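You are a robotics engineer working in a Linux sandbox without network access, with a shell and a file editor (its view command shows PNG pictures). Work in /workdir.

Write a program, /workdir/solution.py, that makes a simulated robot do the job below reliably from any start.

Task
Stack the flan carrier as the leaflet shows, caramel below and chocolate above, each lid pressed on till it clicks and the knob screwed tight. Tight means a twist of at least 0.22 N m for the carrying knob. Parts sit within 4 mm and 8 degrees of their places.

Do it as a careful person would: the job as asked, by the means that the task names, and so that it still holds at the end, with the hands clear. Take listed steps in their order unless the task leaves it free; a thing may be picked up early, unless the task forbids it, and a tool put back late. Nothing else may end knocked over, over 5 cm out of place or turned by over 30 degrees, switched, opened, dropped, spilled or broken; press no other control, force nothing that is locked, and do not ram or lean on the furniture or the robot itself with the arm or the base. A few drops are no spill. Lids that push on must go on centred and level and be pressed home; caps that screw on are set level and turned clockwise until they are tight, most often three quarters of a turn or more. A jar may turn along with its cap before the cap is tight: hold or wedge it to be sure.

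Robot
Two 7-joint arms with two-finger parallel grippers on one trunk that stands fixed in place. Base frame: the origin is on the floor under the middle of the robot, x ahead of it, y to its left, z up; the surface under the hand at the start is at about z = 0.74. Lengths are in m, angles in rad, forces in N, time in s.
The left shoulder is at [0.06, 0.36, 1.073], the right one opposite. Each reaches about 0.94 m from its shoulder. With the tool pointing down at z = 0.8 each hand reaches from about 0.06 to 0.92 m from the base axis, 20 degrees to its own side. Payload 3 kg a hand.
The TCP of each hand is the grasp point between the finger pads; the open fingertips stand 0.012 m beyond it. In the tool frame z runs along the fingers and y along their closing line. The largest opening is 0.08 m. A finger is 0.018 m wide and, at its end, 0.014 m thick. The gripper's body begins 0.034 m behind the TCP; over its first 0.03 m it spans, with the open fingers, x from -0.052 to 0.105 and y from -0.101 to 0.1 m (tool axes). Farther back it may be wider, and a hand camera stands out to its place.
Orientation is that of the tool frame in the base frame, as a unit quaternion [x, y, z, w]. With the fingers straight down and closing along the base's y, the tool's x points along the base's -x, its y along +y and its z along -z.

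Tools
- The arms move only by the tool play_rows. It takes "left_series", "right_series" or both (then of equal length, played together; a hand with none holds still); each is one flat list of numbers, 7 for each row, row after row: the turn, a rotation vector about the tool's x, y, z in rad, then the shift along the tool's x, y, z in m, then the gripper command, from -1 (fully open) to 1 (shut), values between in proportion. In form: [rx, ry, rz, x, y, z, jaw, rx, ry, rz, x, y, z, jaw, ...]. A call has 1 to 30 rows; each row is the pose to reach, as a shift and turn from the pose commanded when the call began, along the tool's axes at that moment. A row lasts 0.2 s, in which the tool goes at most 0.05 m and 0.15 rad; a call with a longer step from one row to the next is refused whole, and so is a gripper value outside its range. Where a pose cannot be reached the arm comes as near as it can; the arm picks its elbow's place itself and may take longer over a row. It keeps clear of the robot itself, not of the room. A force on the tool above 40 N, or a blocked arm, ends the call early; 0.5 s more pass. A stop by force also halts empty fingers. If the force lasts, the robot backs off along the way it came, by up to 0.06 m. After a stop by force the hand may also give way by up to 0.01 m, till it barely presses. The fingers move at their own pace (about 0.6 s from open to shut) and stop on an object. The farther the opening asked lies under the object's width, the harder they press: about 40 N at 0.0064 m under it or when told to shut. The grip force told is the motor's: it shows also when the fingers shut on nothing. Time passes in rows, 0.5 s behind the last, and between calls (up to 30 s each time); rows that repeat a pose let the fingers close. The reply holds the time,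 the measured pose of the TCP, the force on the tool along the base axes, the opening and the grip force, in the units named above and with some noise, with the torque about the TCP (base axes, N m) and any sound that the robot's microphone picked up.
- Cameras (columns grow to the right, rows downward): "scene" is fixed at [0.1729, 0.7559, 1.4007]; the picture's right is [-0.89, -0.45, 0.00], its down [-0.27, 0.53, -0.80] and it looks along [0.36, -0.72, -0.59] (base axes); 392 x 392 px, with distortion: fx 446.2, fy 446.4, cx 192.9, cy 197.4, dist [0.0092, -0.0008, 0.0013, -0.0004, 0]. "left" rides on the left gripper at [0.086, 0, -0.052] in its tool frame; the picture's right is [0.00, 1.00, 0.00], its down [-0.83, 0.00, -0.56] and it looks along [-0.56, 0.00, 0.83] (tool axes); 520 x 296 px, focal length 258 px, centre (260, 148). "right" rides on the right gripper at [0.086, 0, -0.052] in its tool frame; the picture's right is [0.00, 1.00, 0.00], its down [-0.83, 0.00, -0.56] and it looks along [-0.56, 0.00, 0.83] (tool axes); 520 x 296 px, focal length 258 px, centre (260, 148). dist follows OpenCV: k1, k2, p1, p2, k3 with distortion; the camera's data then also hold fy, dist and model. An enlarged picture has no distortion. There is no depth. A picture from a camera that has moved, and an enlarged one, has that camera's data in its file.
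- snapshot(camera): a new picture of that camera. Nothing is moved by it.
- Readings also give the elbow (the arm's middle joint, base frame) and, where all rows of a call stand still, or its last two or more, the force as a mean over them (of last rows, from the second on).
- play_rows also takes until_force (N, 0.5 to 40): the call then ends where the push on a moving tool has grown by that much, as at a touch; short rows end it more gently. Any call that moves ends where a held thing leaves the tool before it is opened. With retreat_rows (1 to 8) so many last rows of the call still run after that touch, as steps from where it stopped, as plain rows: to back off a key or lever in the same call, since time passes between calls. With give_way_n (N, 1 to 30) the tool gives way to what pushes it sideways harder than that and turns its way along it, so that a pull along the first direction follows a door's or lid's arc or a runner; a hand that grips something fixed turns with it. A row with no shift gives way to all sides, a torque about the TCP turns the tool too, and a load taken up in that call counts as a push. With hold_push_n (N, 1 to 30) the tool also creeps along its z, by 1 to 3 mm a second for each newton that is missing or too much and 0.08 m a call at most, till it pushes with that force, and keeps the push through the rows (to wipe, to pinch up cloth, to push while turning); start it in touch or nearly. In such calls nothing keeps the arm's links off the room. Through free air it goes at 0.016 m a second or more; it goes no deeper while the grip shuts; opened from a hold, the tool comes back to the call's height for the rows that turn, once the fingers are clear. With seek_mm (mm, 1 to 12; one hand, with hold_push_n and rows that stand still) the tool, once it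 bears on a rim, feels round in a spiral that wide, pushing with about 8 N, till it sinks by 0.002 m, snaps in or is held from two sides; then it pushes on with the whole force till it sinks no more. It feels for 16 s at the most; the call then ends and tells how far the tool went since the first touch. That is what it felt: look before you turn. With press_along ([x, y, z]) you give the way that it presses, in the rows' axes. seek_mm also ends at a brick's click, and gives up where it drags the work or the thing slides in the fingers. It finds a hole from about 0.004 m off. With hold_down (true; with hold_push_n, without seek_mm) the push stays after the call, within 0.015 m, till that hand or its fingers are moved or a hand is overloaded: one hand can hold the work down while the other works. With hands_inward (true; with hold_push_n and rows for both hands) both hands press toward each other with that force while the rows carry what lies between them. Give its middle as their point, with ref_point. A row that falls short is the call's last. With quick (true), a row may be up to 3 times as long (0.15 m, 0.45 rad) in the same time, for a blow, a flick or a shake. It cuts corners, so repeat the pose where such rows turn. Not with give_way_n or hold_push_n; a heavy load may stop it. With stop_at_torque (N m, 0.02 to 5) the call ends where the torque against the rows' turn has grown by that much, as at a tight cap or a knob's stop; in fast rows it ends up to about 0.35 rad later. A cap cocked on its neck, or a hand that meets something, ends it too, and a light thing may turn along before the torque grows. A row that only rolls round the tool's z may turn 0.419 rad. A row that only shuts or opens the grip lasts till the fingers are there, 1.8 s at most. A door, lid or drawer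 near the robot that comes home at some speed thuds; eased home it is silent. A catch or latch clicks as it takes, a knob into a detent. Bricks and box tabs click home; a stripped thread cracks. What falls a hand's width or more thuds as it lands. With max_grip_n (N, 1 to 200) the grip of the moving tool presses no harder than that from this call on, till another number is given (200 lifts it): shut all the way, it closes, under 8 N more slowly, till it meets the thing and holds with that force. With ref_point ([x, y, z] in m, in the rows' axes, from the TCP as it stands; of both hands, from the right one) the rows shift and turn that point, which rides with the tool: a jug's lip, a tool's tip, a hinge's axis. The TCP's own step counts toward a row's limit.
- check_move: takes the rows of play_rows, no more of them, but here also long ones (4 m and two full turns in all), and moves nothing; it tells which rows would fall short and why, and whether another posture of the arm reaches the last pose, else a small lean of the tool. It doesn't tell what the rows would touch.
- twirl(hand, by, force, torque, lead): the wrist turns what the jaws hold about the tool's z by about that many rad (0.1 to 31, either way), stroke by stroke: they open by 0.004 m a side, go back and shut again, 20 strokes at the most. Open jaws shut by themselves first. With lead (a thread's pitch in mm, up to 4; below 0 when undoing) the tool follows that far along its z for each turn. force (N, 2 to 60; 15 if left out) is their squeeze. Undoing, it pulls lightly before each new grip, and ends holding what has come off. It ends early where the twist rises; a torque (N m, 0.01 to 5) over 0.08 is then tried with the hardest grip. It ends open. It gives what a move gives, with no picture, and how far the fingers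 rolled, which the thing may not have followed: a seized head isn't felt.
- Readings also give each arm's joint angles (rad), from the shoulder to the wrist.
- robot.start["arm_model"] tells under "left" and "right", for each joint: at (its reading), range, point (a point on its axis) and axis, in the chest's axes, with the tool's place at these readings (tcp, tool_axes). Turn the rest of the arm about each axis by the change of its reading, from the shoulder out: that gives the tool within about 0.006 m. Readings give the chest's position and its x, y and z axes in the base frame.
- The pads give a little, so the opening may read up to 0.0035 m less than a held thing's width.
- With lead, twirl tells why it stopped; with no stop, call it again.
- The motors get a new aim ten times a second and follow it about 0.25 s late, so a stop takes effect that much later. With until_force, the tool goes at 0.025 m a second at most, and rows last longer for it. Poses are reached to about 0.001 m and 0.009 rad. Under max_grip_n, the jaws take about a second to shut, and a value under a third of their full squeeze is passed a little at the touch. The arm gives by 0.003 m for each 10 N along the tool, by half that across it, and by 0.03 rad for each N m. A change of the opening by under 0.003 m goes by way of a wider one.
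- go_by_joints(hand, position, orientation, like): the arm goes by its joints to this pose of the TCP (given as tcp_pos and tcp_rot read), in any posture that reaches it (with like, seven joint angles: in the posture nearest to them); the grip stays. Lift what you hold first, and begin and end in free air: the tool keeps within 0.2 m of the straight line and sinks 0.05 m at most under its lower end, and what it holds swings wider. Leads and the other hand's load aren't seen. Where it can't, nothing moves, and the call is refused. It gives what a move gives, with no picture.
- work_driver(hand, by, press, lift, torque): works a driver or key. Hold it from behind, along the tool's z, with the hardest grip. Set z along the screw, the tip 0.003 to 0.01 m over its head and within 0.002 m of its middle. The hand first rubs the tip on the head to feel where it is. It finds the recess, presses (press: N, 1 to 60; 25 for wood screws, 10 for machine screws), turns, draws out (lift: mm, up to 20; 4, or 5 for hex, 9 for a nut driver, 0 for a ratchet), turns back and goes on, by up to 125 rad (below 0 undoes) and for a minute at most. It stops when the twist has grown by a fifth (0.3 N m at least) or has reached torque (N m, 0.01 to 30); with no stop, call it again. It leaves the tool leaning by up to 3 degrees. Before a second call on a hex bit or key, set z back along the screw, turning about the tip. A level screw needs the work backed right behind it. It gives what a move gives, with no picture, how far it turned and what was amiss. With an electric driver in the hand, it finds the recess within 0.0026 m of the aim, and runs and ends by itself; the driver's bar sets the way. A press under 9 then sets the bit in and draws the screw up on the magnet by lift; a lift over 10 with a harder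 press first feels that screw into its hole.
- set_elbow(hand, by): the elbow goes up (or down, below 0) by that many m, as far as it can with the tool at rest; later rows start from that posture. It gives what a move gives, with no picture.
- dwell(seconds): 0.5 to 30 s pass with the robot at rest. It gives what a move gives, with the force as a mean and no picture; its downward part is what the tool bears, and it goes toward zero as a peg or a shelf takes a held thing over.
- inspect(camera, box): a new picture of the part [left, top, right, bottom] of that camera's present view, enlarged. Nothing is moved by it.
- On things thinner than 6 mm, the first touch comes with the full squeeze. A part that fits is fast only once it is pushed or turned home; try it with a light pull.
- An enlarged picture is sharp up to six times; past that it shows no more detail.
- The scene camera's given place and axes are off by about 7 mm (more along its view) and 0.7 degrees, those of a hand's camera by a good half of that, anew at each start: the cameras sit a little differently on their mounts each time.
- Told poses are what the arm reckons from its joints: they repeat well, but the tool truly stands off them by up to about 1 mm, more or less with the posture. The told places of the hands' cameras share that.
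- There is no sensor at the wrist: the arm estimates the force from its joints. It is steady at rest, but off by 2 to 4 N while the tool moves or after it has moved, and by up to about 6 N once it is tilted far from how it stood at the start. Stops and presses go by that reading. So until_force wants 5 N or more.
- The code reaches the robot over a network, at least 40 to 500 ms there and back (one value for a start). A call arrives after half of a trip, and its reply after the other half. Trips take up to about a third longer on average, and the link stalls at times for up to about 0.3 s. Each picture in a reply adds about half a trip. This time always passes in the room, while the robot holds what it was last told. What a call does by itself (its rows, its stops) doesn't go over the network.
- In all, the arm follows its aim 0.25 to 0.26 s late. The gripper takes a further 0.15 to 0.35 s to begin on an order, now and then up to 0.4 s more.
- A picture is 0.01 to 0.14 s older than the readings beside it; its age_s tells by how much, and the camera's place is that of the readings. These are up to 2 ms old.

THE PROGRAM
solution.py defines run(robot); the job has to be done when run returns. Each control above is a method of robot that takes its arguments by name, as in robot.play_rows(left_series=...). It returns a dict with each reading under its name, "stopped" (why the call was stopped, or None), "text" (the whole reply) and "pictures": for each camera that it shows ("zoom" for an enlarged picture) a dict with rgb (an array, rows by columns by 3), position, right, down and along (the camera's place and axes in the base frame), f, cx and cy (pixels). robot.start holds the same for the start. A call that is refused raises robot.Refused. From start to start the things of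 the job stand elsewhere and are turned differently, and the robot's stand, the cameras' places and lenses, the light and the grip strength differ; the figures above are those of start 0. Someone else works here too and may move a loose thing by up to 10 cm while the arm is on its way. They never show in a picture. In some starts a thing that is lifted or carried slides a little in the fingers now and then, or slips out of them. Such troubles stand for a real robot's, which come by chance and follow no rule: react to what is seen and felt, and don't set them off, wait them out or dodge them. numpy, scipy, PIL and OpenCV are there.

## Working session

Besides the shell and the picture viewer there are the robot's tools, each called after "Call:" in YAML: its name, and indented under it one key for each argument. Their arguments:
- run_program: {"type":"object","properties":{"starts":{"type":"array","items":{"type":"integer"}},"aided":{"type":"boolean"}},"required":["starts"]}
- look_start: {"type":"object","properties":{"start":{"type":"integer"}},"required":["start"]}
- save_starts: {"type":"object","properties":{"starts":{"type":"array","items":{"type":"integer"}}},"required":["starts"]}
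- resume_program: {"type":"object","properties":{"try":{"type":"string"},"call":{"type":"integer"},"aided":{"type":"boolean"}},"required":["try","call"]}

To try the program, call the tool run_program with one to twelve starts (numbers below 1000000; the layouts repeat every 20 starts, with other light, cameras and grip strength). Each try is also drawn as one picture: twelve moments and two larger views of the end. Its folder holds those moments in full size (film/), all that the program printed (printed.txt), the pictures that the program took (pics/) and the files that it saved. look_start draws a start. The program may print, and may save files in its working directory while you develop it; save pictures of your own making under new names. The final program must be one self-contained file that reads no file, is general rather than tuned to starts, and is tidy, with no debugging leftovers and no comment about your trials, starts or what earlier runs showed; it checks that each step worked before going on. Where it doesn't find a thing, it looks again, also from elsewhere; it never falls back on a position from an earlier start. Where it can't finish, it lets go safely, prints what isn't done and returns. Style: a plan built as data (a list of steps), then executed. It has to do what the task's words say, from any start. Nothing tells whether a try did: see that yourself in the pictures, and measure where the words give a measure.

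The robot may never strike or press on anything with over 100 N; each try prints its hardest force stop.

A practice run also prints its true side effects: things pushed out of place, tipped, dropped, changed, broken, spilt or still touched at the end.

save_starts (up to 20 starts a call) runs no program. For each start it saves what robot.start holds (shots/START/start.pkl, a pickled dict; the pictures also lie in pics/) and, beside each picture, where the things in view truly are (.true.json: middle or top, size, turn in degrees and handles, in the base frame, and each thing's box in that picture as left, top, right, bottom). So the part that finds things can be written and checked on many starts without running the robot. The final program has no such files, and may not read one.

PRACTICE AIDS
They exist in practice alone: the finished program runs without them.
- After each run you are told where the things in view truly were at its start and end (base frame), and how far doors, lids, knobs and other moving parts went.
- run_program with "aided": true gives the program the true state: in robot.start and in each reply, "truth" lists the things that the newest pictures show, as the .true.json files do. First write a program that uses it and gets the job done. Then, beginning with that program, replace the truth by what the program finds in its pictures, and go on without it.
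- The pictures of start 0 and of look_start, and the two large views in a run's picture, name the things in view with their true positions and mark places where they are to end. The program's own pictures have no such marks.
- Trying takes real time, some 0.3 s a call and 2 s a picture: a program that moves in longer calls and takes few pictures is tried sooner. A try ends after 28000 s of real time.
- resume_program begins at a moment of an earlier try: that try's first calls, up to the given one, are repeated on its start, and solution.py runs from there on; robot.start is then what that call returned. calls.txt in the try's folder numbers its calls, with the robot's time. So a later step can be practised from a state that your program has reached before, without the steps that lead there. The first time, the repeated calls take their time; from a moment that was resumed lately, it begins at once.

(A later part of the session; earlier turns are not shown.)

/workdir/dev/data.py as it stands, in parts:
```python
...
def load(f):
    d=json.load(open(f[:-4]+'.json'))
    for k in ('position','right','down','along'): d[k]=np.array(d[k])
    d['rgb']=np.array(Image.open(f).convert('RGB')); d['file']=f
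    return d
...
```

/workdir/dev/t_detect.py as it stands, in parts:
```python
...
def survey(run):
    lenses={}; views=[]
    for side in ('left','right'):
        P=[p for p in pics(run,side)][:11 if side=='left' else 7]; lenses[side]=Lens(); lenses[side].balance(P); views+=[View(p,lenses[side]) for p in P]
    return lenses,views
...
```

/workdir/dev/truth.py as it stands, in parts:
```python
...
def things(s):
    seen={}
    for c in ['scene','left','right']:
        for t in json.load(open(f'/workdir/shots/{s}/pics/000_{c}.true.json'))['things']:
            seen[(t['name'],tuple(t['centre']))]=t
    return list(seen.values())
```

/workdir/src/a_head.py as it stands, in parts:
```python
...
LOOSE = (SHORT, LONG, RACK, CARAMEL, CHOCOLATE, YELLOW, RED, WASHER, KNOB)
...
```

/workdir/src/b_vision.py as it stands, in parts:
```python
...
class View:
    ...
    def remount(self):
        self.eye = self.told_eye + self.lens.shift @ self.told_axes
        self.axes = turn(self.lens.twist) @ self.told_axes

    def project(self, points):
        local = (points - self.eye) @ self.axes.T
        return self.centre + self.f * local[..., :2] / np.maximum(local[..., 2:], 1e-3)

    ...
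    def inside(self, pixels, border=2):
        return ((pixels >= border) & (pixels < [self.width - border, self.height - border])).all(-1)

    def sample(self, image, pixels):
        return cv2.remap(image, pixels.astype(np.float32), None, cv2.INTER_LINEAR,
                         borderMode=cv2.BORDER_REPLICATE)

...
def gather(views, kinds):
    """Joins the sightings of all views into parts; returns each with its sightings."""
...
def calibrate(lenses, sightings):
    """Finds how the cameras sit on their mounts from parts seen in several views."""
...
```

```bash
cd /workdir && cat src/b_vision.py
```

```text
# ---------------------------------------------------------------- pictures

# Per colour: hue range, least saturation, brightness range (1 is the table's), and
# the mix of red, green and blue that falls off across the part's outline.
COLOURS = {
    "red": ((-22, 18), 0.35, (0.47, 9), (1, -1, 0)),
    "caramel": ((22, 39), 0.5, (0.45, 9), (1, 0, -1)),
    "yellow": ((36, 60), 0.36, (0.45, 9), (0.5, 0.5, -1)),
    "green": ((75, 165), 0.25, (0.2, 9), (-0.5, 1, -0.5)),
    "blue": ((205, 250), 0.3, (0.2, 1.45), (-0.7, -0.3, 1)),
    "chocolate": ((-45, 30), 0.17, (0, 0.6), (-0.2, -0.4, -0.4)),
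    "black": ((-60, 300), 0.0, (0, 0.55), (-0.33, -0.33, -0.33)),
}


class Lens:
    """What has been learnt about one hand camera: its colour cast and its mounting."""

    def __init__(self):
        self.white = None
        self.shift = np.zeros(3)
        self.twist = np.zeros(3)

    def balance(self, pictures):
        """Takes the commonest light colour, the table's, as white."""
        pixels = np.concatenate([p["rgb"][40:200:4, 120:400:4].reshape(-1, 3) for p in pictures])
        light = pixels.mean(1)
        low, high = np.percentile(light, (50, 90))
        self.white = np.median(pixels[(light >= low) & (light <= high)], 0)


class View:
    """One picture with its camera."""

    def __init__(self, picture, lens):
        self.lens = lens
        self.rgb = (picture["rgb"] / lens.white).astype(np.float32)
        self.height, self.width = self.rgb.shape[:2]
        self.told_eye = np.array(picture["position"], float)
        told = np.array([picture["right"], picture["down"], picture["along"]], float)
        self.told_axes = Rotation.from_matrix(told).as_matrix()
        self.f = float(picture["f"])
        self.centre = np.array([picture["cx"], picture["cy"]], float) - 0.5
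        self.masks = {}
        self.remount()

    def remount(self):
        self.eye = self.told_eye + self.lens.shift @ self.told_axes
        self.axes = turn(self.lens.twist) @ self.told_axes

    def project(self, points):
        local = (points - self.eye) @ self.axes.T
        return self.centre + self.f * local[..., :2] / np.maximum(local[..., 2:], 1e-3)

    def rays(self, pixels):
        flat = (pixels - self.centre) / self.f
        return np.concatenate([flat, np.ones_like(flat[..., :1])], -1) @ self.axes

    def on_level(self, pixel, z):
        ray = self.rays(np.asarray(pixel, float))
        return self.eye + ray * (z - self.eye[2]) / min(ray[2], -1e-3)

    def scale(self, point):
        """Pixels per metre at a point."""
        return self.f / max((point - self.eye) @ self.axes[2], 0.02)

    def inside(self, pixels, border=2):
        return ((pixels >= border) & (pixels < [self.width - border, self.height - border])).all(-1)

    def sample(self, image, pixels):
        return cv2.remap(image, pixels.astype(np.float32), None, cv2.INTER_LINEAR,
                         borderMode=cv2.BORDER_REPLICATE)

    def mask(self, colour):
        if colour not in self.masks:
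            hue, saturation, value = cv2.split(
                cv2.cvtColor(cv2.GaussianBlur(self.rgb, (0, 0), 0.7), cv2.COLOR_RGB2HSV))
            hue = (hue + 60) % 360 - 60
            hues, least, values, _ = COLOURS[colour]
            found = ((hue >= hues[0]) & (hue <= hues[1]) & (saturation >= least)
                     & (value >= values[0]) & (value <= values[1]))
            if colour == "black":
                found &= saturation * value < 0.14
            self.masks[colour] = found.astype(np.float32)
        return self.masks[colour]


# ---------------------------------------------------------------- fitting outlines

def solids(kind):
    """The part's bodies as (centre, outer radius, inner radius, bottom, top)."""
    bodies = [(np.zeros(3), r, 0.0, low, high) for r, low, high in kind.drums]
    if kind is RACK:
        bodies += [(RING_OFFSET * heading(k * 2 * math.pi / 3), RING_OUTER, RING_INNER,
                    0.0, RING_HEIGHT) for k in range(3)]
    return bodies


def hits(part, eye, rays):
    """Which rays from the eye meet the part."""
    start, rays = (eye - part.pos) @ part.rot, rays @ part.rot
    fall = np.where(np.abs(rays[:, 2]) < 1e-6, 1e-6, rays[:, 2])
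    met = np.zeros(len(rays), bool)
    for centre, outer, inner, low, high in solids(part.kind):
        a, b = [(start - centre)[:2] + rays[:, :2] * ((z - start[2]) / fall)[:, None]
                for z in (low, high)]
        share = np.clip(-(a * (b - a)).sum(1) / (((b - a) ** 2).sum(1) + 1e-12), 0, 1)
        nearest = np.linalg.norm(a + (b - a) * share[:, None], axis=1)
        farthest = np.maximum(np.linalg.norm(a, axis=1), np.linalg.norm(b, axis=1))
        met |= (nearest < outer) & (farthest > inner)
    return met


def outline(part, view):
    """Points of the part's silhouette (in its own axes) and their outward normals in the view."""
    eye = (view.eye - part.pos) @ part.rot
    points, outward, along = [], [], []
    for centre, outer, inner, low, high in solids(part.kind):
        to_eye = eye - centre
        bearing = math.atan2(to_eye[1], to_eye[0])
        half = math.acos(min(1.0, outer / max(math.hypot(*to_eye[:2]), 1e-6)))
        angles = np.linspace(-math.pi, math.pi, int(24 + outer * 1200), endpoint=False)
        radial = np.stack([np.cos(bearing + angles), np.sin(bearing + angles), 0 * angles], 1)
        rims = [(outer, 1, np.where(np.abs(angles) < half, low, high))]
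        if inner:
            rims.append((inner, -1, np.where(np.abs(angles) < half, high, low)))
        for radius, sign, z in rims:
            points.append(centre + radius * radial + np.outer(z, UP))
            outward.append(sign * radial)
            along.append(np.cross(UP, radial))
        z = np.arange(low + 0.0015, high - 0.001, 0.002)
        for side in (-half, half) if half > 0.3 else ():
            points.append(centre + outer * heading(bearing + side) + np.outer(z, UP))
            outward.append(np.tile(heading(bearing + side), (len(z), 1)))
            along.append(np.tile(UP, (len(z), 1)))
    points, outward, along = map(np.concatenate, (points, outward, along))
    pixels = view.project(part.pos + points @ part.rot.T)
    tangent, out = [view.project(part.pos + (points + 1e-4 * d) @ part.rot.T) - pixels
                    for d in (along, outward)]
    normals = tangent[:, ::-1] * [1, -1] / (np.linalg.norm(tangent, axis=1)[:, None] + 1e-12)
    normals *= np.sign((normals * out).sum(1))[:, None]
    keep = view.inside(pixels)
    if part.kind is not BASE:
        keep &= ~hits(part, view.eye, view.rays(pixels + normals * 0.0008 * view.scale(part.pos)))
    return points[keep], pixels[keep], normals[keep]


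def find_edges(view, colour, pixels, normals, reach):
    """Per outline point, how far along its normal the edge lies, and whether there is one."""
    steps = np.arange(-reach - 2, reach + 2.01, 0.5)
    across = normals[:, ::-1] * [1, -1]
    lines = pixels[:, None] + steps[None, :, None] * normals[:, None]
    profile = sum(view.sample(view.rgb, lines + k * across[:, None]) for k in (-0.7, 0, 0.7)) / 3
    slope = ndimage.gaussian_filter1d(profile, 1.6, axis=1, order=1) * 2
    if colour == "steel":
        strength, least = np.linalg.norm(slope, axis=2), 0.025
    else:
        strength, least = -slope @ np.array(COLOURS[colour][3]), 0.02
        strength = strength * (0.15 + view.sample(view.mask(colour), lines - 2 * normals[:, None]))
    favour = np.exp(-0.5 * (steps / reach) ** 2) * (np.abs(steps) <= reach)
    best = np.argmax(strength * favour, 1).clip(1, len(steps) - 2)
    if colour != "steel":
        strength = -slope @ np.array(COLOURS[colour][3])
    rows = np.arange(len(best))
    for _ in range(3):
        rise = strength[rows, best + 1] - strength[rows, best - 1]
        peak = strength[rows, best] >= np.maximum(strength[rows, best + 1], strength[rows, best - 1])
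        best = np.where(peak, best, best + np.sign(rise).astype(int)).clip(1, len(steps) - 2)
    left, top, right = (strength[rows, best + k] for k in (-1, 0, 1))
    offset = steps[best] + 0.25 * (left - right) / np.minimum(left - 2 * top + right, -1e-9)
    return offset, (top > least) & (top >= left) & (top >= right)


def fit(part, views, freedom="xy", reaches=(0.006, 0.003, 0.0012), hidden=()):
    """Moves a part till its outline lies on the edges in the views.

    freedom names what may change: shifts x, y, z, turns a, b, c about those axes.
    hidden lists parts that may cover it. The score is the share of the outline confirmed.
    """
    free = ["xyzabc".index(letter) for letter in freedom]
    for reach in reaches:
        pairs, total = [], 0
        for view in views:
            points, pixels, normals = outline(part, view)
            for other in hidden:
                keep = ~hits(other, view.eye, view.rays(pixels))
                points, pixels, normals = points[keep], pixels[keep], normals[keep]
            if len(points) == 0:
                continue
            scale = view.scale(part.middle)
            offset, good = find_edges(view, part.kind.colour, pixels, normals, max(reach * scale, 2.0))
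            edges = pixels + offset[:, None] * normals
            pairs.append((view, points[good], edges[good], normals[good], max(0.0003 * scale, 0.5)))
            total += len(points)
        if sum(len(pair[1]) for pair in pairs) < 10:
            return Part(part.kind, part.pos, part.rot)

        def moved(values):
            change = np.zeros(6)
            change[free] = values
            return Part(part.kind, part.pos + change[:3] / 1000, turn(change[3:] / 30) @ part.rot)

        def misses(values):
            trial = moved(values)
            return np.concatenate([
                ((view.project(trial.pos + points @ trial.rot.T) - edges) * normals).sum(1) / noise
                for view, points, edges, normals, noise in pairs])

        result = least_squares(misses, np.zeros(len(free)), loss="cauchy",
                               f_scale=max(1.0, reach * 500), max_nfev=15, ftol=1e-4)
        part = moved(result.x)
        part.score = np.sum(np.abs(result.fun) < 2) / total
    return part


def coverage(part, view):
    """The share of the part's silhouette that shows its colour, and the silhouette's area."""
    _, pixels, _ = outline(part, view)
    if len(pixels) < 10:
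        return 0.0, 0.0
    low, high = pixels.min(0), pixels.max(0)
    grid = np.stack(np.meshgrid(*np.linspace(low, high, 40).T), -1)
    within = hits(part, view.eye, view.rays(grid.reshape(-1, 2))).reshape(40, 40)
    if not within.any():
        return 0.0, 0.0
    shown = view.sample(view.mask(part.kind.colour), grid)[within].mean()
    return shown, within.mean() * np.prod(high - low)


def rack_yaw(part, view):
    """The turn at which a rack's rings lie best on blue."""
    yaws = np.arange(0, 120, 4) * math.pi / 180
    circle = np.array([heading(a) for a in np.linspace(0, 2 * math.pi, 24, endpoint=False)])
    rings = np.concatenate([centre + circle * (outer + inner) / 2 + high * UP
                            for centre, outer, inner, _, high in solids(RACK)[1:]])
    blue = cv2.GaussianBlur(view.mask("blue"), (0, 0), 0.003 * view.scale(part.pos))
    pixels = np.array([view.project(part.pos + rings @ spin(yaw).T) for yaw in yaws])
    return yaws[np.argmax(view.sample(blue, pixels).sum(1))]


def detect(view, kind, z=TABLE):
    """All parts of one kind that stand upright at height z in a view."""
    found = []
    count, _, stats, centres = cv2.connectedComponentsWithStats(
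        (view.mask(kind.colour) > 0).astype(np.uint8))
    for label in range(1, count):
        area = stats[label, cv2.CC_STAT_AREA]
        if area < 20:
            continue
        part = Part(kind, np.zeros(3))
        part.pos = at_height(view.on_level(centres[label], z + part.middle[2]), z)
        if gap(part.pos, view.eye) > 0.8:
            continue
        rough = area / view.scale(part.pos) ** 2 / (kind.radius * (kind.radius + kind.height / 2))
        if not (0.1 if kind is RACK else 0.5) < rough < 6:
            continue
        if kind is RACK:
            part.rot = spin(rack_yaw(part, view))
        if not 0.5 < area / (coverage(part, view)[1] + 1) < 1.8:
            continue
        part = fit(part, [view], "xyc" if kind is RACK else "xy")
        shown, expected = coverage(part, view)
        part.score *= shown * min(1.0, 1.25 * expected / area)
        if part.score > 0.4 and view.inside(view.project(part.middle), 6):
            found.append(part)
    return found


def plate_map(view, grid):
    """How well a circle of the base plate's size fits round each point of a level grid."""
    cell = gap(grid[0, 0], grid[0, 1])
    pixels = view.project(grid)
    image = cv2.GaussianBlur(view.sample(view.rgb, pixels), (0, 0), 0.8)
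    slope = cv2.Sobel(image, cv2.CV_32F, 1, 0) + 1j * cv2.Sobel(image, cv2.CV_32F, 0, 1)
    square = (slope ** 2).sum(2)
    square *= view.inside(pixels, 4) / (np.abs(square) + 0.05)
    span = np.arange(-int(BASE.radius / cell) - 3, int(BASE.radius / cell) + 4) * cell
    offset = span[None] + 1j * span[:, None]
    ring = np.exp(-0.5 * ((np.abs(offset) - BASE.radius) / cell) ** 2)
    ring = ring / ring.sum() * np.exp(2j * np.angle(offset))
    return sum(cv2.filter2D(np.float32(a), -1, np.float32(b), borderType=cv2.BORDER_CONSTANT)
               for a, b in ((square.real, ring.real), (square.imag, ring.imag)))


def detect_base(views, around, span):
    """The base, sought within span of a point."""
    steps = np.arange(-span - BASE.radius, span + BASE.radius, 0.0025)
    x, y = np.meshgrid(around[0] + steps, around[1] + steps)
    grid = np.stack([x, y, np.full_like(x, TABLE + 0.008)], -1)
    votes = sum(np.maximum(plate_map(view, grid), 0) ** 2 for view in views)
    spot = grid.reshape(-1, 3)[np.argmax(ndimage.gaussian_filter(votes, 1))]
    return fit(Part(BASE, at_height(spot, TABLE)), views)


def gather(views, kinds):
    """Joins the sightings of all views into parts; returns each with its sightings."""
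    groups = []
    for view in views:
        for kind in kinds:
            for part in detect(view, kind):
                for group in groups:
                    if group[0][1].kind is kind and gap(group[0][1].pos, part.pos) < 0.02:
                        group.append((view, part))
                        break
                else:
                    groups.append([(view, part)])
    joined = []
    for group in groups:
        centre = np.median([part.pos for _, part in group], 0)
        group = [(view, part) for view, part in group if gap(part.pos, centre) < 0.014]
        if group:
            best = max((part for _, part in group), key=lambda part: part.score)
            weight = sum(part.score ** 3 for _, part in group)
            joined.append((Part(best.kind, centre, best.rot, weight), group))
    joined.sort(key=lambda entry: -entry[0].score)
    kept = []
    for part, group in joined:
        if all(gap(part.pos, other.pos) > 0.03 for other, _ in kept):
            kept.append((part, group))
    return kept


def calibrate(lenses, sightings):
    """Finds how the cameras sit on their mounts from parts seen in several views."""
    sightings = [group for group in sightings if len(group) > 2]
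    views = list({id(view): view for group in sightings for view, _ in group}.values())
    for _ in range(2):
        seen = [(views.index(view), n, part.middle[2], *view.project(part.middle))
                for n, group in enumerate(sightings) for view, part in group]
        seen = np.array(seen)
        which, spot = seen[:, 0].astype(int), seen[:, 1].astype(int)

        def misses(values):
            for lens, mount in zip(lenses, values[:6 * len(lenses)].reshape(-1, 6)):
                lens.shift, lens.twist = mount[:3] / 1000, mount[3:] / 500
            points = np.c_[values[6 * len(lenses):].reshape(-1, 2)[spot] / 1000, seen[:, 2]]
            result = np.zeros((len(seen), 2))
            for n, view in enumerate(views):
                view.remount()
                result[which == n] = view.project(points[which == n]) - seen[which == n, 3:]
            return np.r_[result.ravel() / 0.5, values[:6 * len(lenses)] / 8]

        first = np.concatenate([np.r_[lens.shift * 1000, lens.twist * 500] for lens in lenses]
                               + [np.median([p.pos[:2] for _, p in group], 0) * 1000
                                  for group in sightings])
        misses(least_squares(misses, first, loss="soft_l1", max_nfev=40).x)
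        spots = [np.median([view.on_level(pixel, z) for view, z, pixel in
                            ((views[int(r[0])], r[2], r[3:]) for r in seen[spot == n])], 0)
                 for n in range(len(sightings))]
        sightings = [[(view, fit(Part(part.kind, at_height(centre, TABLE), part.rot), [view],
                                 "xyc" if part.kind is RACK else "xy", (0.004, 0.0015)))
                      for view, part in group] for centre, group in zip(spots, sightings)]
    return sightings
```

```bash
cd /workdir; cat dev/lib1.py dev/data.py dev/truth.py dev/t_detect.py dev/mont.py; cat solution.py
```

```text
import numpy as np, math
from scipy.spatial.transform import Rotation as Rot
rad=math.radians; CUT=400
DOWN = np.diag([-1.,1.,-1.])
def Rz(a): return Rot.from_euler('z',a).as_matrix()
def Ry(a): return Rot.from_euler('y',a).as_matrix()
def jawv(w): return float(np.clip(1-2*w/0.08,-1,1))
class Arm:
    def __init__(s, robot, side):
        s.r=robot; s.side=side; s.jaw=-1.0; s.read(robot.start)
        if s.rep[side+'_finger_force']>3: s.jaw=1.0
        else: s.jaw=jawv(s.rep[side+'_gripper_width'])
    def read(s, rep):
        s.rep=rep
        s.p=np.array(rep[s.side+'_tcp_pos']); s.R=Rot.from_quat(rep[s.side+'_tcp_rot']).as_matrix()
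        s.mp=s.p; s.mR=s.R
    def show(s,tag=''):
        r=s.rep; k=s.side+'_'
        extra=[l[:CUT] for l in r['text'].split('\n') if not l.startswith(('stops so','t:','left_','right_','chest','left joints','right joints'))]
        print(tag,r['t'],s.p,'F',r[k+'contact_force'],'T',r[k+'torque'],'w',r[k+'gripper_width'],'g',r[k+'finger_force'],extra)
    def move(s,p=None,R=None,jaw=None,step=0.04,astep=0.13,hold=0,**kw):
        p=s.p.copy() if p is None else np.array(p,float); R=s.R.copy() if R is None else R
        jaw=s.jaw if jaw is None else jaw
        while True:
            d=s.R.T@(p-s.p); rv=Rot.from_matrix(s.R.T@R).as_rotvec()
            n=max(1,math.ceil(np.linalg.norm(d)/step),math.ceil(np.linalg.norm(rv)/astep))
            m=min(n,30-hold)
            rows=[]
            for i in range(1,m+1): rows+=list(rv*i/n)+list(d*i/n)+[jaw]
            rows+=rows[-7:]*hold
            rep=s.r.play_rows(**{s.side+'_series':[float(x) for x in rows]},**kw)
            s.read(rep); s.jaw=jaw
            if rep['stopped'] or m==n: return rep
    def still(s,n=1,jaw=None,**kw):
        s.jaw=s.jaw if jaw is None else jaw
        rep=s.r.play_rows(**{s.side+'_series':[0,0,0,0,0,0,s.jaw]*n},**kw); s.read(rep); return rep
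    def fine(s,p,R,tag=None):
        s.move(p,R)
        for i in range(2):
            e=np.linalg.norm(s.p-p)
            if tag: print(tag,'err',((s.p-p)*1e3).round(1),(Rot.from_matrix(s.R@R.T).as_rotvec()).round(3))
            if e<0.0003: break
            s.move(p,R)
def project(pic,P):
    d=np.asarray(P,float)-pic['position']
    z=d@pic['along']
    return np.stack([pic['cx']+pic['f']*(d@pic['right'])/z, pic['cy']+pic['f']*(d@pic['down'])/z],-1)
def zoom(robot,arm,P,rad):
    pos=arm.mp+arm.mR@np.array([0.086,0,-0.052])
    pic=dict(position=pos,right=arm.mR@[0,1,0],down=arm.mR@[-0.8278,0,-0.561],along=arm.mR@[-0.561,0,0.8278],f=258,cx=260,cy=148)
    u,v=project(pic,P); h=258*rad/np.linalg.norm(np.array(P)-pos); h=min(max(h,24),140); w=h*520/296
    u=min(max(u,w),520-w); v=min(max(v,h),296-h)
    return robot.inspect(camera=arm.side,box=[int(u-w),int(v-h),int(u+w),int(v+h)])
import json,glob,os,numpy as np
from PIL import Image
def load(f):
    d=json.load(open(f[:-4]+'.json'))
    for k in ('position','right','down','along'): d[k]=np.array(d[k])
    d['rgb']=np.array(Image.open(f).convert('RGB')); d['file']=f
    return d
def pics(run,side=None):
    return [load(f) for f in sorted(glob.glob(f'/workdir/runs/{run}/pics/*.png')) if not os.path.basename(f).startswith('000') and (side is None or side in os.path.basename(f))]
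import json,pickle,numpy as np
def things(s):
    seen={}
    for c in ['scene','left','right']:
        for t in json.load(open(f'/workdir/shots/{s}/pics/000_{c}.true.json'))['things']:
            seen[(t['name'],tuple(t['centre']))]=t
    return list(seen.values())
import sys,time; sys.path.insert(0,'/workdir/dev')
from data import *
exec(open('/workdir/src/a_head.py').read()+open('/workdir/src/b_vision.py').read())
def tpos(t):
    c=np.array(t['centre'][:2])
    if 'rack' in t['name']: c=c+0.012*heading(rad(t['yaw']+90))[:2]
    return c
def survey(run):
    lenses={}; views=[]
    for side in ('left','right'):
        P=[p for p in pics(run,side)][:11 if side=='left' else 7]; lenses[side]=Lens(); lenses[side].balance(P); views+=[View(p,lenses[side]) for p in P]
    return lenses,views
if __name__=='__main__':
  for s in sys.argv[1:]:
    run=f'014_start{s}'; T=json.load(open(f'/workdir/runs/{run}/truth.json'))
    t0=time.time(); lenses,views=survey(run)
    G=gather(views,LOOSE); t1=time.time()
    S=calibrate(list(lenses.values()),[g for _,g in G]); t2=time.time()
    G=gather(views,LOOSE)
    b=detect_base(views,(0.6,0.1),0.35)
    print('start',s,'t %.1f %.1f %.1f'%(t1-t0,t2-t1,time.time()-t2),[((l.shift*1e3).round(1),np.degrees(l.twist).round(2)) for l in lenses.values()])
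    def err(p):
        t=min(T,key=lambda t:gap(tpos(t),p.pos)); e=(p.pos[:2]-tpos(t))*1e3
        return f"{e[0]:.1f},{e[1]:.1f}" if np.hypot(*e)<20 else f"@{p.pos[0]:.2f},{p.pos[1]:.2f}"
    print('  base',err(b),round(b.score,2))
    for k in LOOSE: print('  ',k.name,' '.join(f"[{p.score:.1f}/{len(g)} {err(p)}]" for p,g in G if p.kind is k))
import sys,glob
from PIL import Image, ImageDraw
def mont(files,out,cols=3,rot=True,scale=1.0):
    ims=[Image.open(f).convert('RGB') for f in files]
    if scale!=1: ims=[i.resize((int(i.width*scale),int(i.height*scale)),Image.LANCZOS) for i in ims]
    w=max(i.width for i in ims); h=max(i.height for i in ims)
    W=Image.new('RGB',(w*cols,h*((len(ims)+cols-1)//cols)))
    for k,(f,im) in enumerate(zip(files,ims)):
        if rot and 'scene' not in f and '/film/' not in f: im=im.rotate(180)
        ImageDraw.Draw(im).text((2,2),f.split('/')[-1],fill=(255,0,255))
        W.paste(im,((k%cols)*w,(k//cols)*h))
    W.save(out)
if __name__=='__main__':
    mont(sys.argv[3:],sys.argv[1],int(sys.argv[2]))
import numpy as np, math
from scipy.spatial.transform import Rotation as Rot
rad=math.radians; CUT=400
DOWN = np.diag([-1.,1.,-1.])
def Rz(a): return Rot.from_euler('z',a).as_matrix()
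def Ry(a): return Rot.from_euler('y',a).as_matrix()
def jawv(w): return float(np.clip(1-2*w/0.08,-1,1))
class Arm:
    def __init__(s, robot, side):
        s.r=robot; s.side=side; s.jaw=-1.0; s.read(robot.start)
        if s.rep[side+'_finger_force']>3: s.jaw=1.0
        else: s.jaw=jawv(s.rep[side+'_gripper_width'])
    def read(s, rep):
        s.rep=rep
        s.p=np.array(rep[s.side+'_tcp_pos']); s.R=Rot.from_quat(rep[s.side+'_tcp_rot']).as_matrix()
        s.mp=s.p; s.mR=s.R
    def show(s,tag=''):
        r=s.rep; k=s.side+'_'
        extra=[l[:CUT] for l in r['text'].split('\n') if not l.startswith(('stops so','t:','left_','right_','chest','left joints','right joints'))]
        print(tag,r['t'],s.p,'F',r[k+'contact_force'],'T',r[k+'torque'],'w',r[k+'gripper_width'],'g',r[k+'finger_force'],extra)
    def move(s,p=None,R=None,jaw=None,step=0.04,astep=0.13,hold=0,**kw):
        p=s.p.copy() if p is None else np.array(p,float); R=s.R.copy() if R is None else R
        jaw=s.jaw if jaw is None else jaw
        while True:
            d=s.R.T@(p-s.p); rv=Rot.from_matrix(s.R.T@R).as_rotvec()
            n=max(1,math.ceil(np.linalg.norm(d)/step),math.ceil(np.linalg.norm(rv)/astep))
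            m=min(n,30-hold)
            rows=[]
            for i in range(1,m+1): rows+=list(rv*i/n)+list(d*i/n)+[jaw]
            rows+=rows[-7:]*hold
            rep=s.r.play_rows(**{s.side+'_series':[float(x) for x in rows]},**kw)
            s.read(rep); s.jaw=jaw
            if rep['stopped'] or m==n: return rep
    def still(s,n=1,jaw=None,**kw):
        s.jaw=s.jaw if jaw is None else jaw
        rep=s.r.play_rows(**{s.side+'_series':[0,0,0,0,0,0,s.jaw]*n},**kw); s.read(rep); return rep
    def fine(s,p,R,tag=None):
        s.move(p,R)
        for i in range(2):
            e=np.linalg.norm(s.p-p)
            if tag: print(tag,'err',((s.p-p)*1e3).round(1),(Rot.from_matrix(s.R@R.T).as_rotvec()).round(3))
            if e<0.0003: break
            s.move(p,R)
def project(pic,P):
    d=np.asarray(P,float)-pic['position']
    z=d@pic['along']
    return np.stack([pic['cx']+pic['f']*(d@pic['right'])/z, pic['cy']+pic['f']*(d@pic['down'])/z],-1)
def zoom(robot,arm,P,rad):
    pos=arm.mp+arm.mR@np.array([0.086,0,-0.052])
    pic=dict(position=pos,right=arm.mR@[0,1,0],down=arm.mR@[-0.8278,0,-0.561],along=arm.mR@[-0.561,0,0.8278],f=258,cx=260,cy=148)
    u,v=project(pic,P); h=258*rad/np.linalg.norm(np.array(P)-pos); h=min(max(h,24),140); w=h*520/296
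    u=min(max(u,w),520-w); v=min(max(v,h),296-h)
    return robot.inspect(camera=arm.side,box=[int(u-w),int(v-h),int(u+w),int(v+h)])
import json
def run(robot):
    L=Arm(robot,'left'); R=Arm(robot,'right')
    T={}
    def snap(A):
        r=robot.snapshot(camera=A.side)
        for t in r['truth']: T[(t['name'],tuple(t['centre']))]=t
    Rs=Ry(rad(12))@DOWN
    R.move([0.44,-0.45,1.12],Rs)
    def go(A,p,Rm):
        A.move(p,Rm)
        if np.linalg.norm(A.p-p)>0.004: print('short',p,A.p)
        snap(A)
    def calib(A,near):
        c=min([t['centre'] for t in T.values() if 'cup' in t['name'] and 'rack' not in t['name'] or 'lid' in t['name']],key=lambda c:np.hypot(c[0]-near[0],c[1]-near[1]))
        A.move([c[0],c[1],1.0],DOWN)
        for yaw in (-80,0,80): go(A,np.array([c[0],c[1],0.91]),Rz(rad(yaw))@DOWN)
        A.move([c[0],c[1],1.0],DOWN)
    for x,y in ((0.42,0.40),(0.42,0.33),(0.42,0.12),(0.42,0.05),(0.62,0.05),(0.62,0.12),(0.62,0.33),(0.62,0.40)): go(L,np.array([x,y,1.12]),Rs)
    calib(L,(0.5,0.25)); L.move([0.44,0.5,1.12],Rs)
    for x,y in ((0.42,-0.22),(0.42,-0.15),(0.62,-0.15),(0.62,-0.22)): go(R,np.array([x,y,1.12]),Rs)
    calib(R,(0.52,-0.1))
    json.dump(list(T.values()),open('truth.json','w'))
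```

```bash
cd /workdir && (python dev/t_detect.py 8 10 > /tmp/a.txt 2>&1 & python dev/t_detect.py 14 7 > /tmp/b.txt 2>&1; wait); cat /tmp/a.txt /tmp/b.txt
```

```text
start 8 t 7.0 2.8 6.4 [(array([-2.1, -3. , -0.5]), array([-0.45,  0.16, -0.17])), (array([-1.4, -0.3,  8.2]), array([-0.18,  0.  ,  0.04]))]
  base -0.7,-1.0 0.81
   short spacer [4.0/7 -0.3,-0.8] [0.3/2 @0.36,0.57]
   long spacer [2.3/4 -0.8,-1.3] [0.2/1 @1.07,0.12] [0.1/1 @1.07,0.28]
   rack [2.9/7 0.0,-1.1] [2.0/5 0.0,-0.8]
   caramel cup [7.7/13 -0.5,-0.7] [3.8/11 0.9,-0.8] [1.3/6 0.0,-1.2]
   chocolate cup [5.8/7 0.2,-1.4] [5.5/7 -0.4,-1.3] [5.4/11 -0.6,-1.8] [0.1/1 @0.75,-0.14]
   yellow lid [3.8/12 -1.2,-1.0] [2.7/12 -0.1,-2.0] [2.6/10 -0.6,-2.2]
   red lid [3.3/8 @0.41,-0.03] [2.5/11 0.1,-2.8] [0.9/5 0.1,-3.1] [0.1/1 @0.58,-0.37] [0.1/1 @0.56,-0.41]
   washer [2.1/5 -0.8,-0.7] [0.2/1 @0.89,-0.06] [0.1/1 @0.90,0.01]
   knob [6.8/13 @0.60,-0.01]
start 10 t 7.9 2.8 7.6 [(array([-0.4, -3.3, -1.4]), array([0.42, 0.01, 0.23])), (array([1. , 1.2, 2.8]), array([ 0.17, -0.29, -0.44]))]
  base -0.9,1.3 0.78
   short spacer [4.4/9 -0.3,1.0] [0.3/3 @0.46,0.58]
   long spacer [2.1/5 -0.1,2.0] [0.1/1 @0.60,0.57]
   rack [1.2/4 -1.1,1.3] [1.0/4 -1.1,0.6]
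   caramel cup [4.8/15 -0.7,1.4] [2.9/8 -1.2,0.8] [1.9/10 -0.8,0.0]
   chocolate cup [6.8/12 -0.2,0.6] [5.6/12 -1.2,0.7] [1.0/6 -0.4,1.3]
   yellow lid [2.3/13 0.4,1.7] [1.3/9 -1.0,2.7] [1.3/7 0.0,2.0]
   red lid [3.5/12 0.2,1.2] [3.5/11 @0.50,0.16] [2.5/10 @0.63,-0.20] [0.1/2 @0.68,-0.38]
   washer [1.3/9 -0.1,0.6] [0.5/1 @1.04,-0.03] [0.4/1 @1.04,-0.11]
   knob [4.9/11 @0.77,0.16]
start 14 t 6.7 3.0 6.3 [(array([-1.1, -1.6, -1.2]), array([ 0.12, -0.18, -0.63])), (array([ 1.2, -3.1, -1. ]), array([0.02, 0.18, 0.29]))]
  base -0.3,-0.5 0.72
   short spacer [1.1/2 -0.9,-1.1] [0.1/1 @0.88,-0.64] [0.1/1 @0.86,-0.51] [0.1/1 @0.69,-0.34]
   long spacer [6.0/15 -0.6,-0.4] [0.1/1 @0.39,-0.09]
   rack [1.0/3 -0.7,0.0]
   caramel cup [3.7/11 -0.5,-0.4] [1.8/11 -0.7,-2.3] [0.3/3 0.7,-1.2]
   chocolate cup [3.1/7 0.7,0.6] [2.9/5 0.3,-0.3] [0.2/2 0.0,-0.7]
   yellow lid [2.1/14 -0.1,-0.5] [1.7/8 0.3,-0.3] [1.2/8 0.9,-0.2]
   red lid [2.4/16 @0.68,-0.04] [1.1/6 @0.44,0.05] [1.0/8 0.2,-0.4] [0.1/2 @0.69,-0.26]
   washer [2.1/8 0.2,-1.3] [0.2/1 @1.03,0.05] [0.1/1 @0.87,-0.36] [0.1/1 @1.04,0.18] [0.1/1 @0.88,-0.31]
   knob [5.8/13 @0.52,0.11]
start 7 t 6.3 2.0 6.9 [(array([-1.5, -2.2,  2.6]), array([0.34, 0.01, 0.18])), (array([ 2.6,  1. , -3.3]), array([0.36, 0.6 , 0.2 ]))]
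  base -0.7,0.3 0.75
   short spacer [3.3/7 -0.2,-0.3] [0.2/2 @0.36,0.58] [0.1/1 @1.07,0.38] [0.1/1 @0.76,-0.74]
   long spacer [3.8/6 -1.1,0.1] [0.1/1 @1.07,0.23] [0.1/1 @1.07,0.18]
   rack [1.6/5 -0.7,0.4] [0.8/4 -0.3,1.0]
   caramel cup [6.4/11 -0.8,0.2] [1.9/6 -0.6,-0.0] [1.8/6 0.0,-0.1]
   chocolate cup [3.0/7 0.1,-0.1] [2.5/5 -1.2,0.7] [2.3/10 0.0,-0.6]
   yellow lid [3.1/15 -0.4,0.0] [1.5/7 -0.8,0.4] [1.1/6 -0.9,0.0]
   red lid [2.8/10 @0.56,-0.21] [2.2/13 @0.54,-0.02] [1.7/5 0.1,-0.4]
   washer [0.9/6 -0.4,-0.9] [0.2/1 @0.89,-0.07] [0.1/1 @0.90,-0.17]
   knob [4.1/6 @0.73,-0.19]
```

View /workdir/start0/pics/000_scene.png

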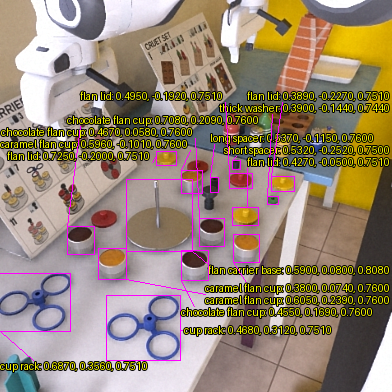

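```bash
cd /workdir && cat > dev/t_stereo.py <<'EOF'
import sys,time,pickle,os; sys.path.insert(0,'/workdir/dev')
from t_detect import *
def stereo(first, second):
    if (second.eye - first.eye) @ first.axes[0] < 0:
        first, second = second, first
    baseline = np.linalg.norm(second.eye - first.eye)
    right = (second.eye - first.eye) / baseline
    down = np.cross(first.axes[2], right); down/=np.linalg.norm(down)
    axes = np.array([right, down, np.cross(right, down)])
    margin=128
    u, v = np.meshgrid(np.arange(-margin,first.width+margin) - first.centre[0], np.arange(first.height) - first.centre[1])
    rays = np.stack([u / first.f, v / first.f, np.ones_like(u)], -1) @ axes
    pix=[view.project(view.eye + rays) for view in (first, second)]
    images = [(view.sample(view.rgb, p) * 150).clip(0, 255).astype(np.uint8) for view,p in zip((first, second),pix)]
    matcher = cv2.StereoSGBM_create(0, 128, 5, 600, 2400, 1, 0, 12, 60, 1)
    shift = matcher.compute(*images) / 16
    back = matcher.compute(images[1][:,::-1].copy(),images[0][:,::-1].copy())[:,::-1]/16
    cols=np.clip(np.arange(u.shape[1])-shift.round().astype(int),0,u.shape[1]-1)
    agree=np.abs(np.take_along_axis(back,cols,1)-shift)<1
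    grey=cv2.GaussianBlur(images[0].astype(np.float32),(0,0),1)
    contrast=np.linalg.norm(cv2.Sobel(grey,cv2.CV_32F,1,0),axis=2)/8
    good = (shift > 12) & agree & (contrast>2.5) & first.inside(pix[0],4) & second.inside(pix[0]-shift[...,None]*[1,0],4)
    return first.eye + rays[good] * (first.f * baseline / shift[good])[:, None]
def cached(s):
    f=f'/tmp/lens{s}.pkl'; run=f'014_start{s}'
    lenses,views=survey(run)
    if os.path.exists(f): m=pickle.load(open(f,'rb'))
    else:
        calibrate(list(lenses.values()),[g for _,g in gather(views,LOOSE)]); m=[(l.shift,l.twist) for l in lenses.values()]; pickle.dump(m,open(f,'wb'))
    for l,(a,b) in zip(lenses.values(),m): l.shift,l.twist=a,b
    for v in views: v.remount()
    return lenses,views
def topview(P,T):
    im=np.zeros((450,330,3),np.uint8)
    P=P[np.argsort(P[:,2])]
    c=cv2.applyColorMap(np.uint8(np.clip((P[:,2]-0.72)/0.3,0,1)*255)[:,None],cv2.COLORMAP_JET)[:,0]
    c[P[:,2]<0.70]=(60,60,60)
    j=((P[:,0]-0.2)*300).astype(int); i=((0.8-P[:,1])*300).astype(int); ok=(i>=0)&(i<450)&(j>=0)&(j<330)
    im[i[ok],j[ok]]=c[ok]
    for t in T: cv2.circle(im,(int((t['centre'][0]-0.2)*300),int((0.8-t['centre'][1])*300)),2,(255,255,255),-1)
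    return im
if __name__=='__main__':
    ims=[]
    for s in sys.argv[1:]:
        lenses,views=cached(s); T=json.load(open(f'/workdir/runs/014_start{s}/truth.json'))
        t0=time.time()
        P=np.concatenate([stereo(views[i],views[i+1]) for i in (0,2,4,6,11,13)])
        print(s,len(P),time.time()-t0); np.save(f'/tmp/cloud{s}.npy',P)
        ims.append(topview(P,T))
    cv2.imwrite('/tmp/cloud.png',np.vstack([np.hstack(ims[:3]),np.hstack(ims[3:])]))
EOF
python dev/t_stereo.py 17 4 8 10 14 7; python - <<'EOF'
import json
T=json.load(open('/workdir/runs/014_start17/truth.json'))
print(T[0],T[1])
EOF
```

```text
17 211698 1.1348798274993896
4 214441 1.0022099018096924
8 231184 1.093036413192749
10 212801 1.021228313446045
14 224775 1.097705602645874
7 218229 1.0654470920562744
{'name': 'flan carrier base', 'centre': [0.64, 0.13, 0.808], 'size': [0.152, 0.152, 0.137], 'yaw': -90.0, 'tilt': 0, 'foot_top_z': [0.74, 0.877]} {'name': 'short spacer', 'centre': [0.683, -0.054, 0.75], 'size': [0.02, 0.02, 0.02], 'yaw': -117.0, 'tilt': 0, 'foot_top_z': [0.74, 0.76]}
```

View /tmp/cloud.png

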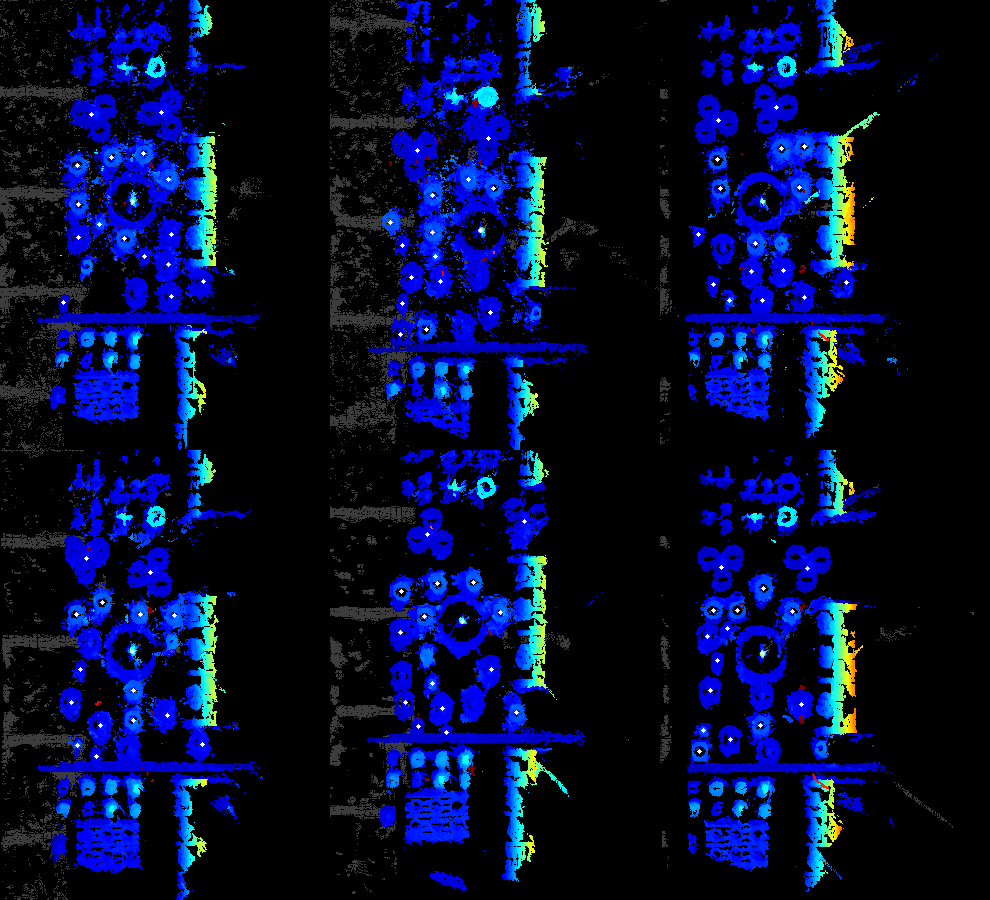

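```bash
cd /workdir && python - <<'EOF'
import json,numpy as np,sys
sys.path.insert(0,'dev')
from truth import things
for s in (17,4,8,10,14,7):
    T=json.load(open(f'/workdir/runs/014_start{s}/truth.json')); b=[t for t in T if 'base' in t['name']][0]
    P=np.load(f'/tmp/cloud{s}.npy'); c=b['centre']
    Q=P[(P[:,0]>c[0]+0.15)&(P[:,0]<c[0]+0.4)&(abs(P[:,1]-c[1])<0.19)&(P[:,2]>0.8)&(P[:,2]<1.05)]
    w=np.ones(len(Q),bool)
    for it in range(6):
        A=np.c_[np.ones(len(Q)),Q[:,1]-c[1],Q[:,2]-0.74]; k=np.linalg.lstsq(A[w],Q[w,0]-c[0],rcond=None)[0]; r=A@k-(Q[:,0]-c[0]); w=abs(r)<max(0.003,0.05/2**it)
    print(s,b['yaw'],'foot',k[0].round(3),'yaw',np.degrees(-np.arctan(k[1])).round(1),'lean',np.degrees(np.arctan(k[2])).round(1),w.mean().round(2),Q[w,2].max().round(3))
print([(s,[t['yaw'] for t in things(s) if 'base' in t['name']]) for s in range(20)])
EOF
cat start0/pics/000_scene.json | head -c 1500; ls start0/pics shots/3/pics
```

```text
17 -90.0 foot 0.189 yaw 0.0 lean 29.6 0.45 0.898
4 -103.0 foot 0.124 yaw -0.5 lean 28.8 0.63 0.9
8 -90.0 foot 0.186 yaw -0.0 lean 30.5 0.67 0.946
10 -90.0 foot 0.19 yaw -0.3 lean 29.2 0.6 0.896
14 -90.0 foot 0.188 yaw -0.2 lean 29.3 0.6 0.897
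7 -84.0 foot 0.193 yaw -0.4 lean 29.5 0.67 0.95
[(0, [-90.0]), (1, [-85.0]), (2, [-90.0]), (3, [-89.0]), (4, [-103.0]), (5, [-96.0]), (6, [-90.0]), (7, [-84.0]), (8, [-90.0]), (9, [-89.0]), (10, [-90.0]), (11, [-90.0]), (12, [-90.0]), (13, [-90.0]), (14, [-90.0]), (15, [-90.0]), (16, [-86.0]), (17, [-90.0]), (18, [-90.0]), (19, [-88.0])]
{"position": [0.1729, 0.7559, 1.4007], "right": [-0.8929, -0.4504, 0.0], "down": [-0.2673, 0.5299, -0.8048], "along": [0.3625, -0.7186, -0.5935], "f": 446.2, "cx": 192.9, "cy": 197.4, "fy": 446.4, "dist": [0.0092, -0.0008, 0.0013, -0.0004, 0], "model": "radial", "age_s": 0.02}shots/3/pics:
000_left.json
000_left.png
000_left.true.json
000_right.json
000_right.png
000_right.true.json
000_scene.json
000_scene.png
000_scene.true.json

start0/pics:
000_left.json
000_left.png
000_right.json
000_right.png
000_scene.json
000_scene.png
```

Call:
look_start:
  start: 14

```text
t: 0.0
left_tcp_pos: [0.4709, 0.2719, 1.0717]
left_tcp_rot: [-0.002, 1.0, -0.001, 0.0]
left_contact_force: [0.0, 0.0, 0.0]
left_torque: [0.0, 0.0, 0.0]
left_gripper_width: 0.08
left_finger_force: 0.0
left_joint angles: [0.084, -0.387, 0.12, 2.471, 0.054, 1.056, 0.171]
left_elbow: [0.016, 0.3541, 1.3971]
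right_tcp_pos: [0.5466, -0.1358, 1.0104]
right_tcp_rot: [-0.001, 1.0, 0.0, -0.001]
right_contact_force: [0.0, 0.0, 0.0]
right_torque: [0.0, 0.0, 0.0]
right_gripper_width: 0.08
right_finger_force: 0.1
right_joint angles: [0.353, 0.035, 0.079, 2.192, -0.003, 0.916, 0.433]
right_elbow: [0.145, -0.3221, 1.3859]
chest position: [-0.0, 0.0001, 1.073]
chest axes: [[1.0, 0.0004, 0.0], [-0.0004, 1.0, 0.0], [0.0, 0.0, 1.0]]
pictures: runs/015_start14/pics/000_scene.png, runs/015_start14/pics/000_right.png, runs/015_start14/pics/000_left.png
```

```bash
cd /workdir
for r in 006 007 010 011; do echo $r $(ls runs/${r}_start19/pics | grep png | tr '\n' ' '); done
```

```text
006 000_left.png 000_right.png 000_scene.png 014_right.png 021_zoom.png 024_right.png 027_right.png 039_left.png 046_zoom.png 049_left.png 052_left.png
007 053_left.png 079_left.png 085_left.png 090_left.png 100_left.png 106_left.png 111_left.png 120_left.png 126_left.png 131_left.png 140_left.png 146_left.png 162_left.png 165_left.png
010 054_left.png 073_right.png 099_left.png 108_right.png 111_right.png 115_right.png
011 131_right.png 137_zoom.png 139_zoom.png 144_zoom.png 147_zoom.png 150_zoom.png 153_zoom.png 155_right.png
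```

```bash
cd /workdir/runs && python ../dev/mont.py /tmp/m.png 3 006_start19/pics/{024_right,027_right,049_left}.png 007_start19/pics/{079_left,100_left,140_left}.png 010_start19/pics/{073_right,108_right,115_right}.png
```

```text
(no output)
```

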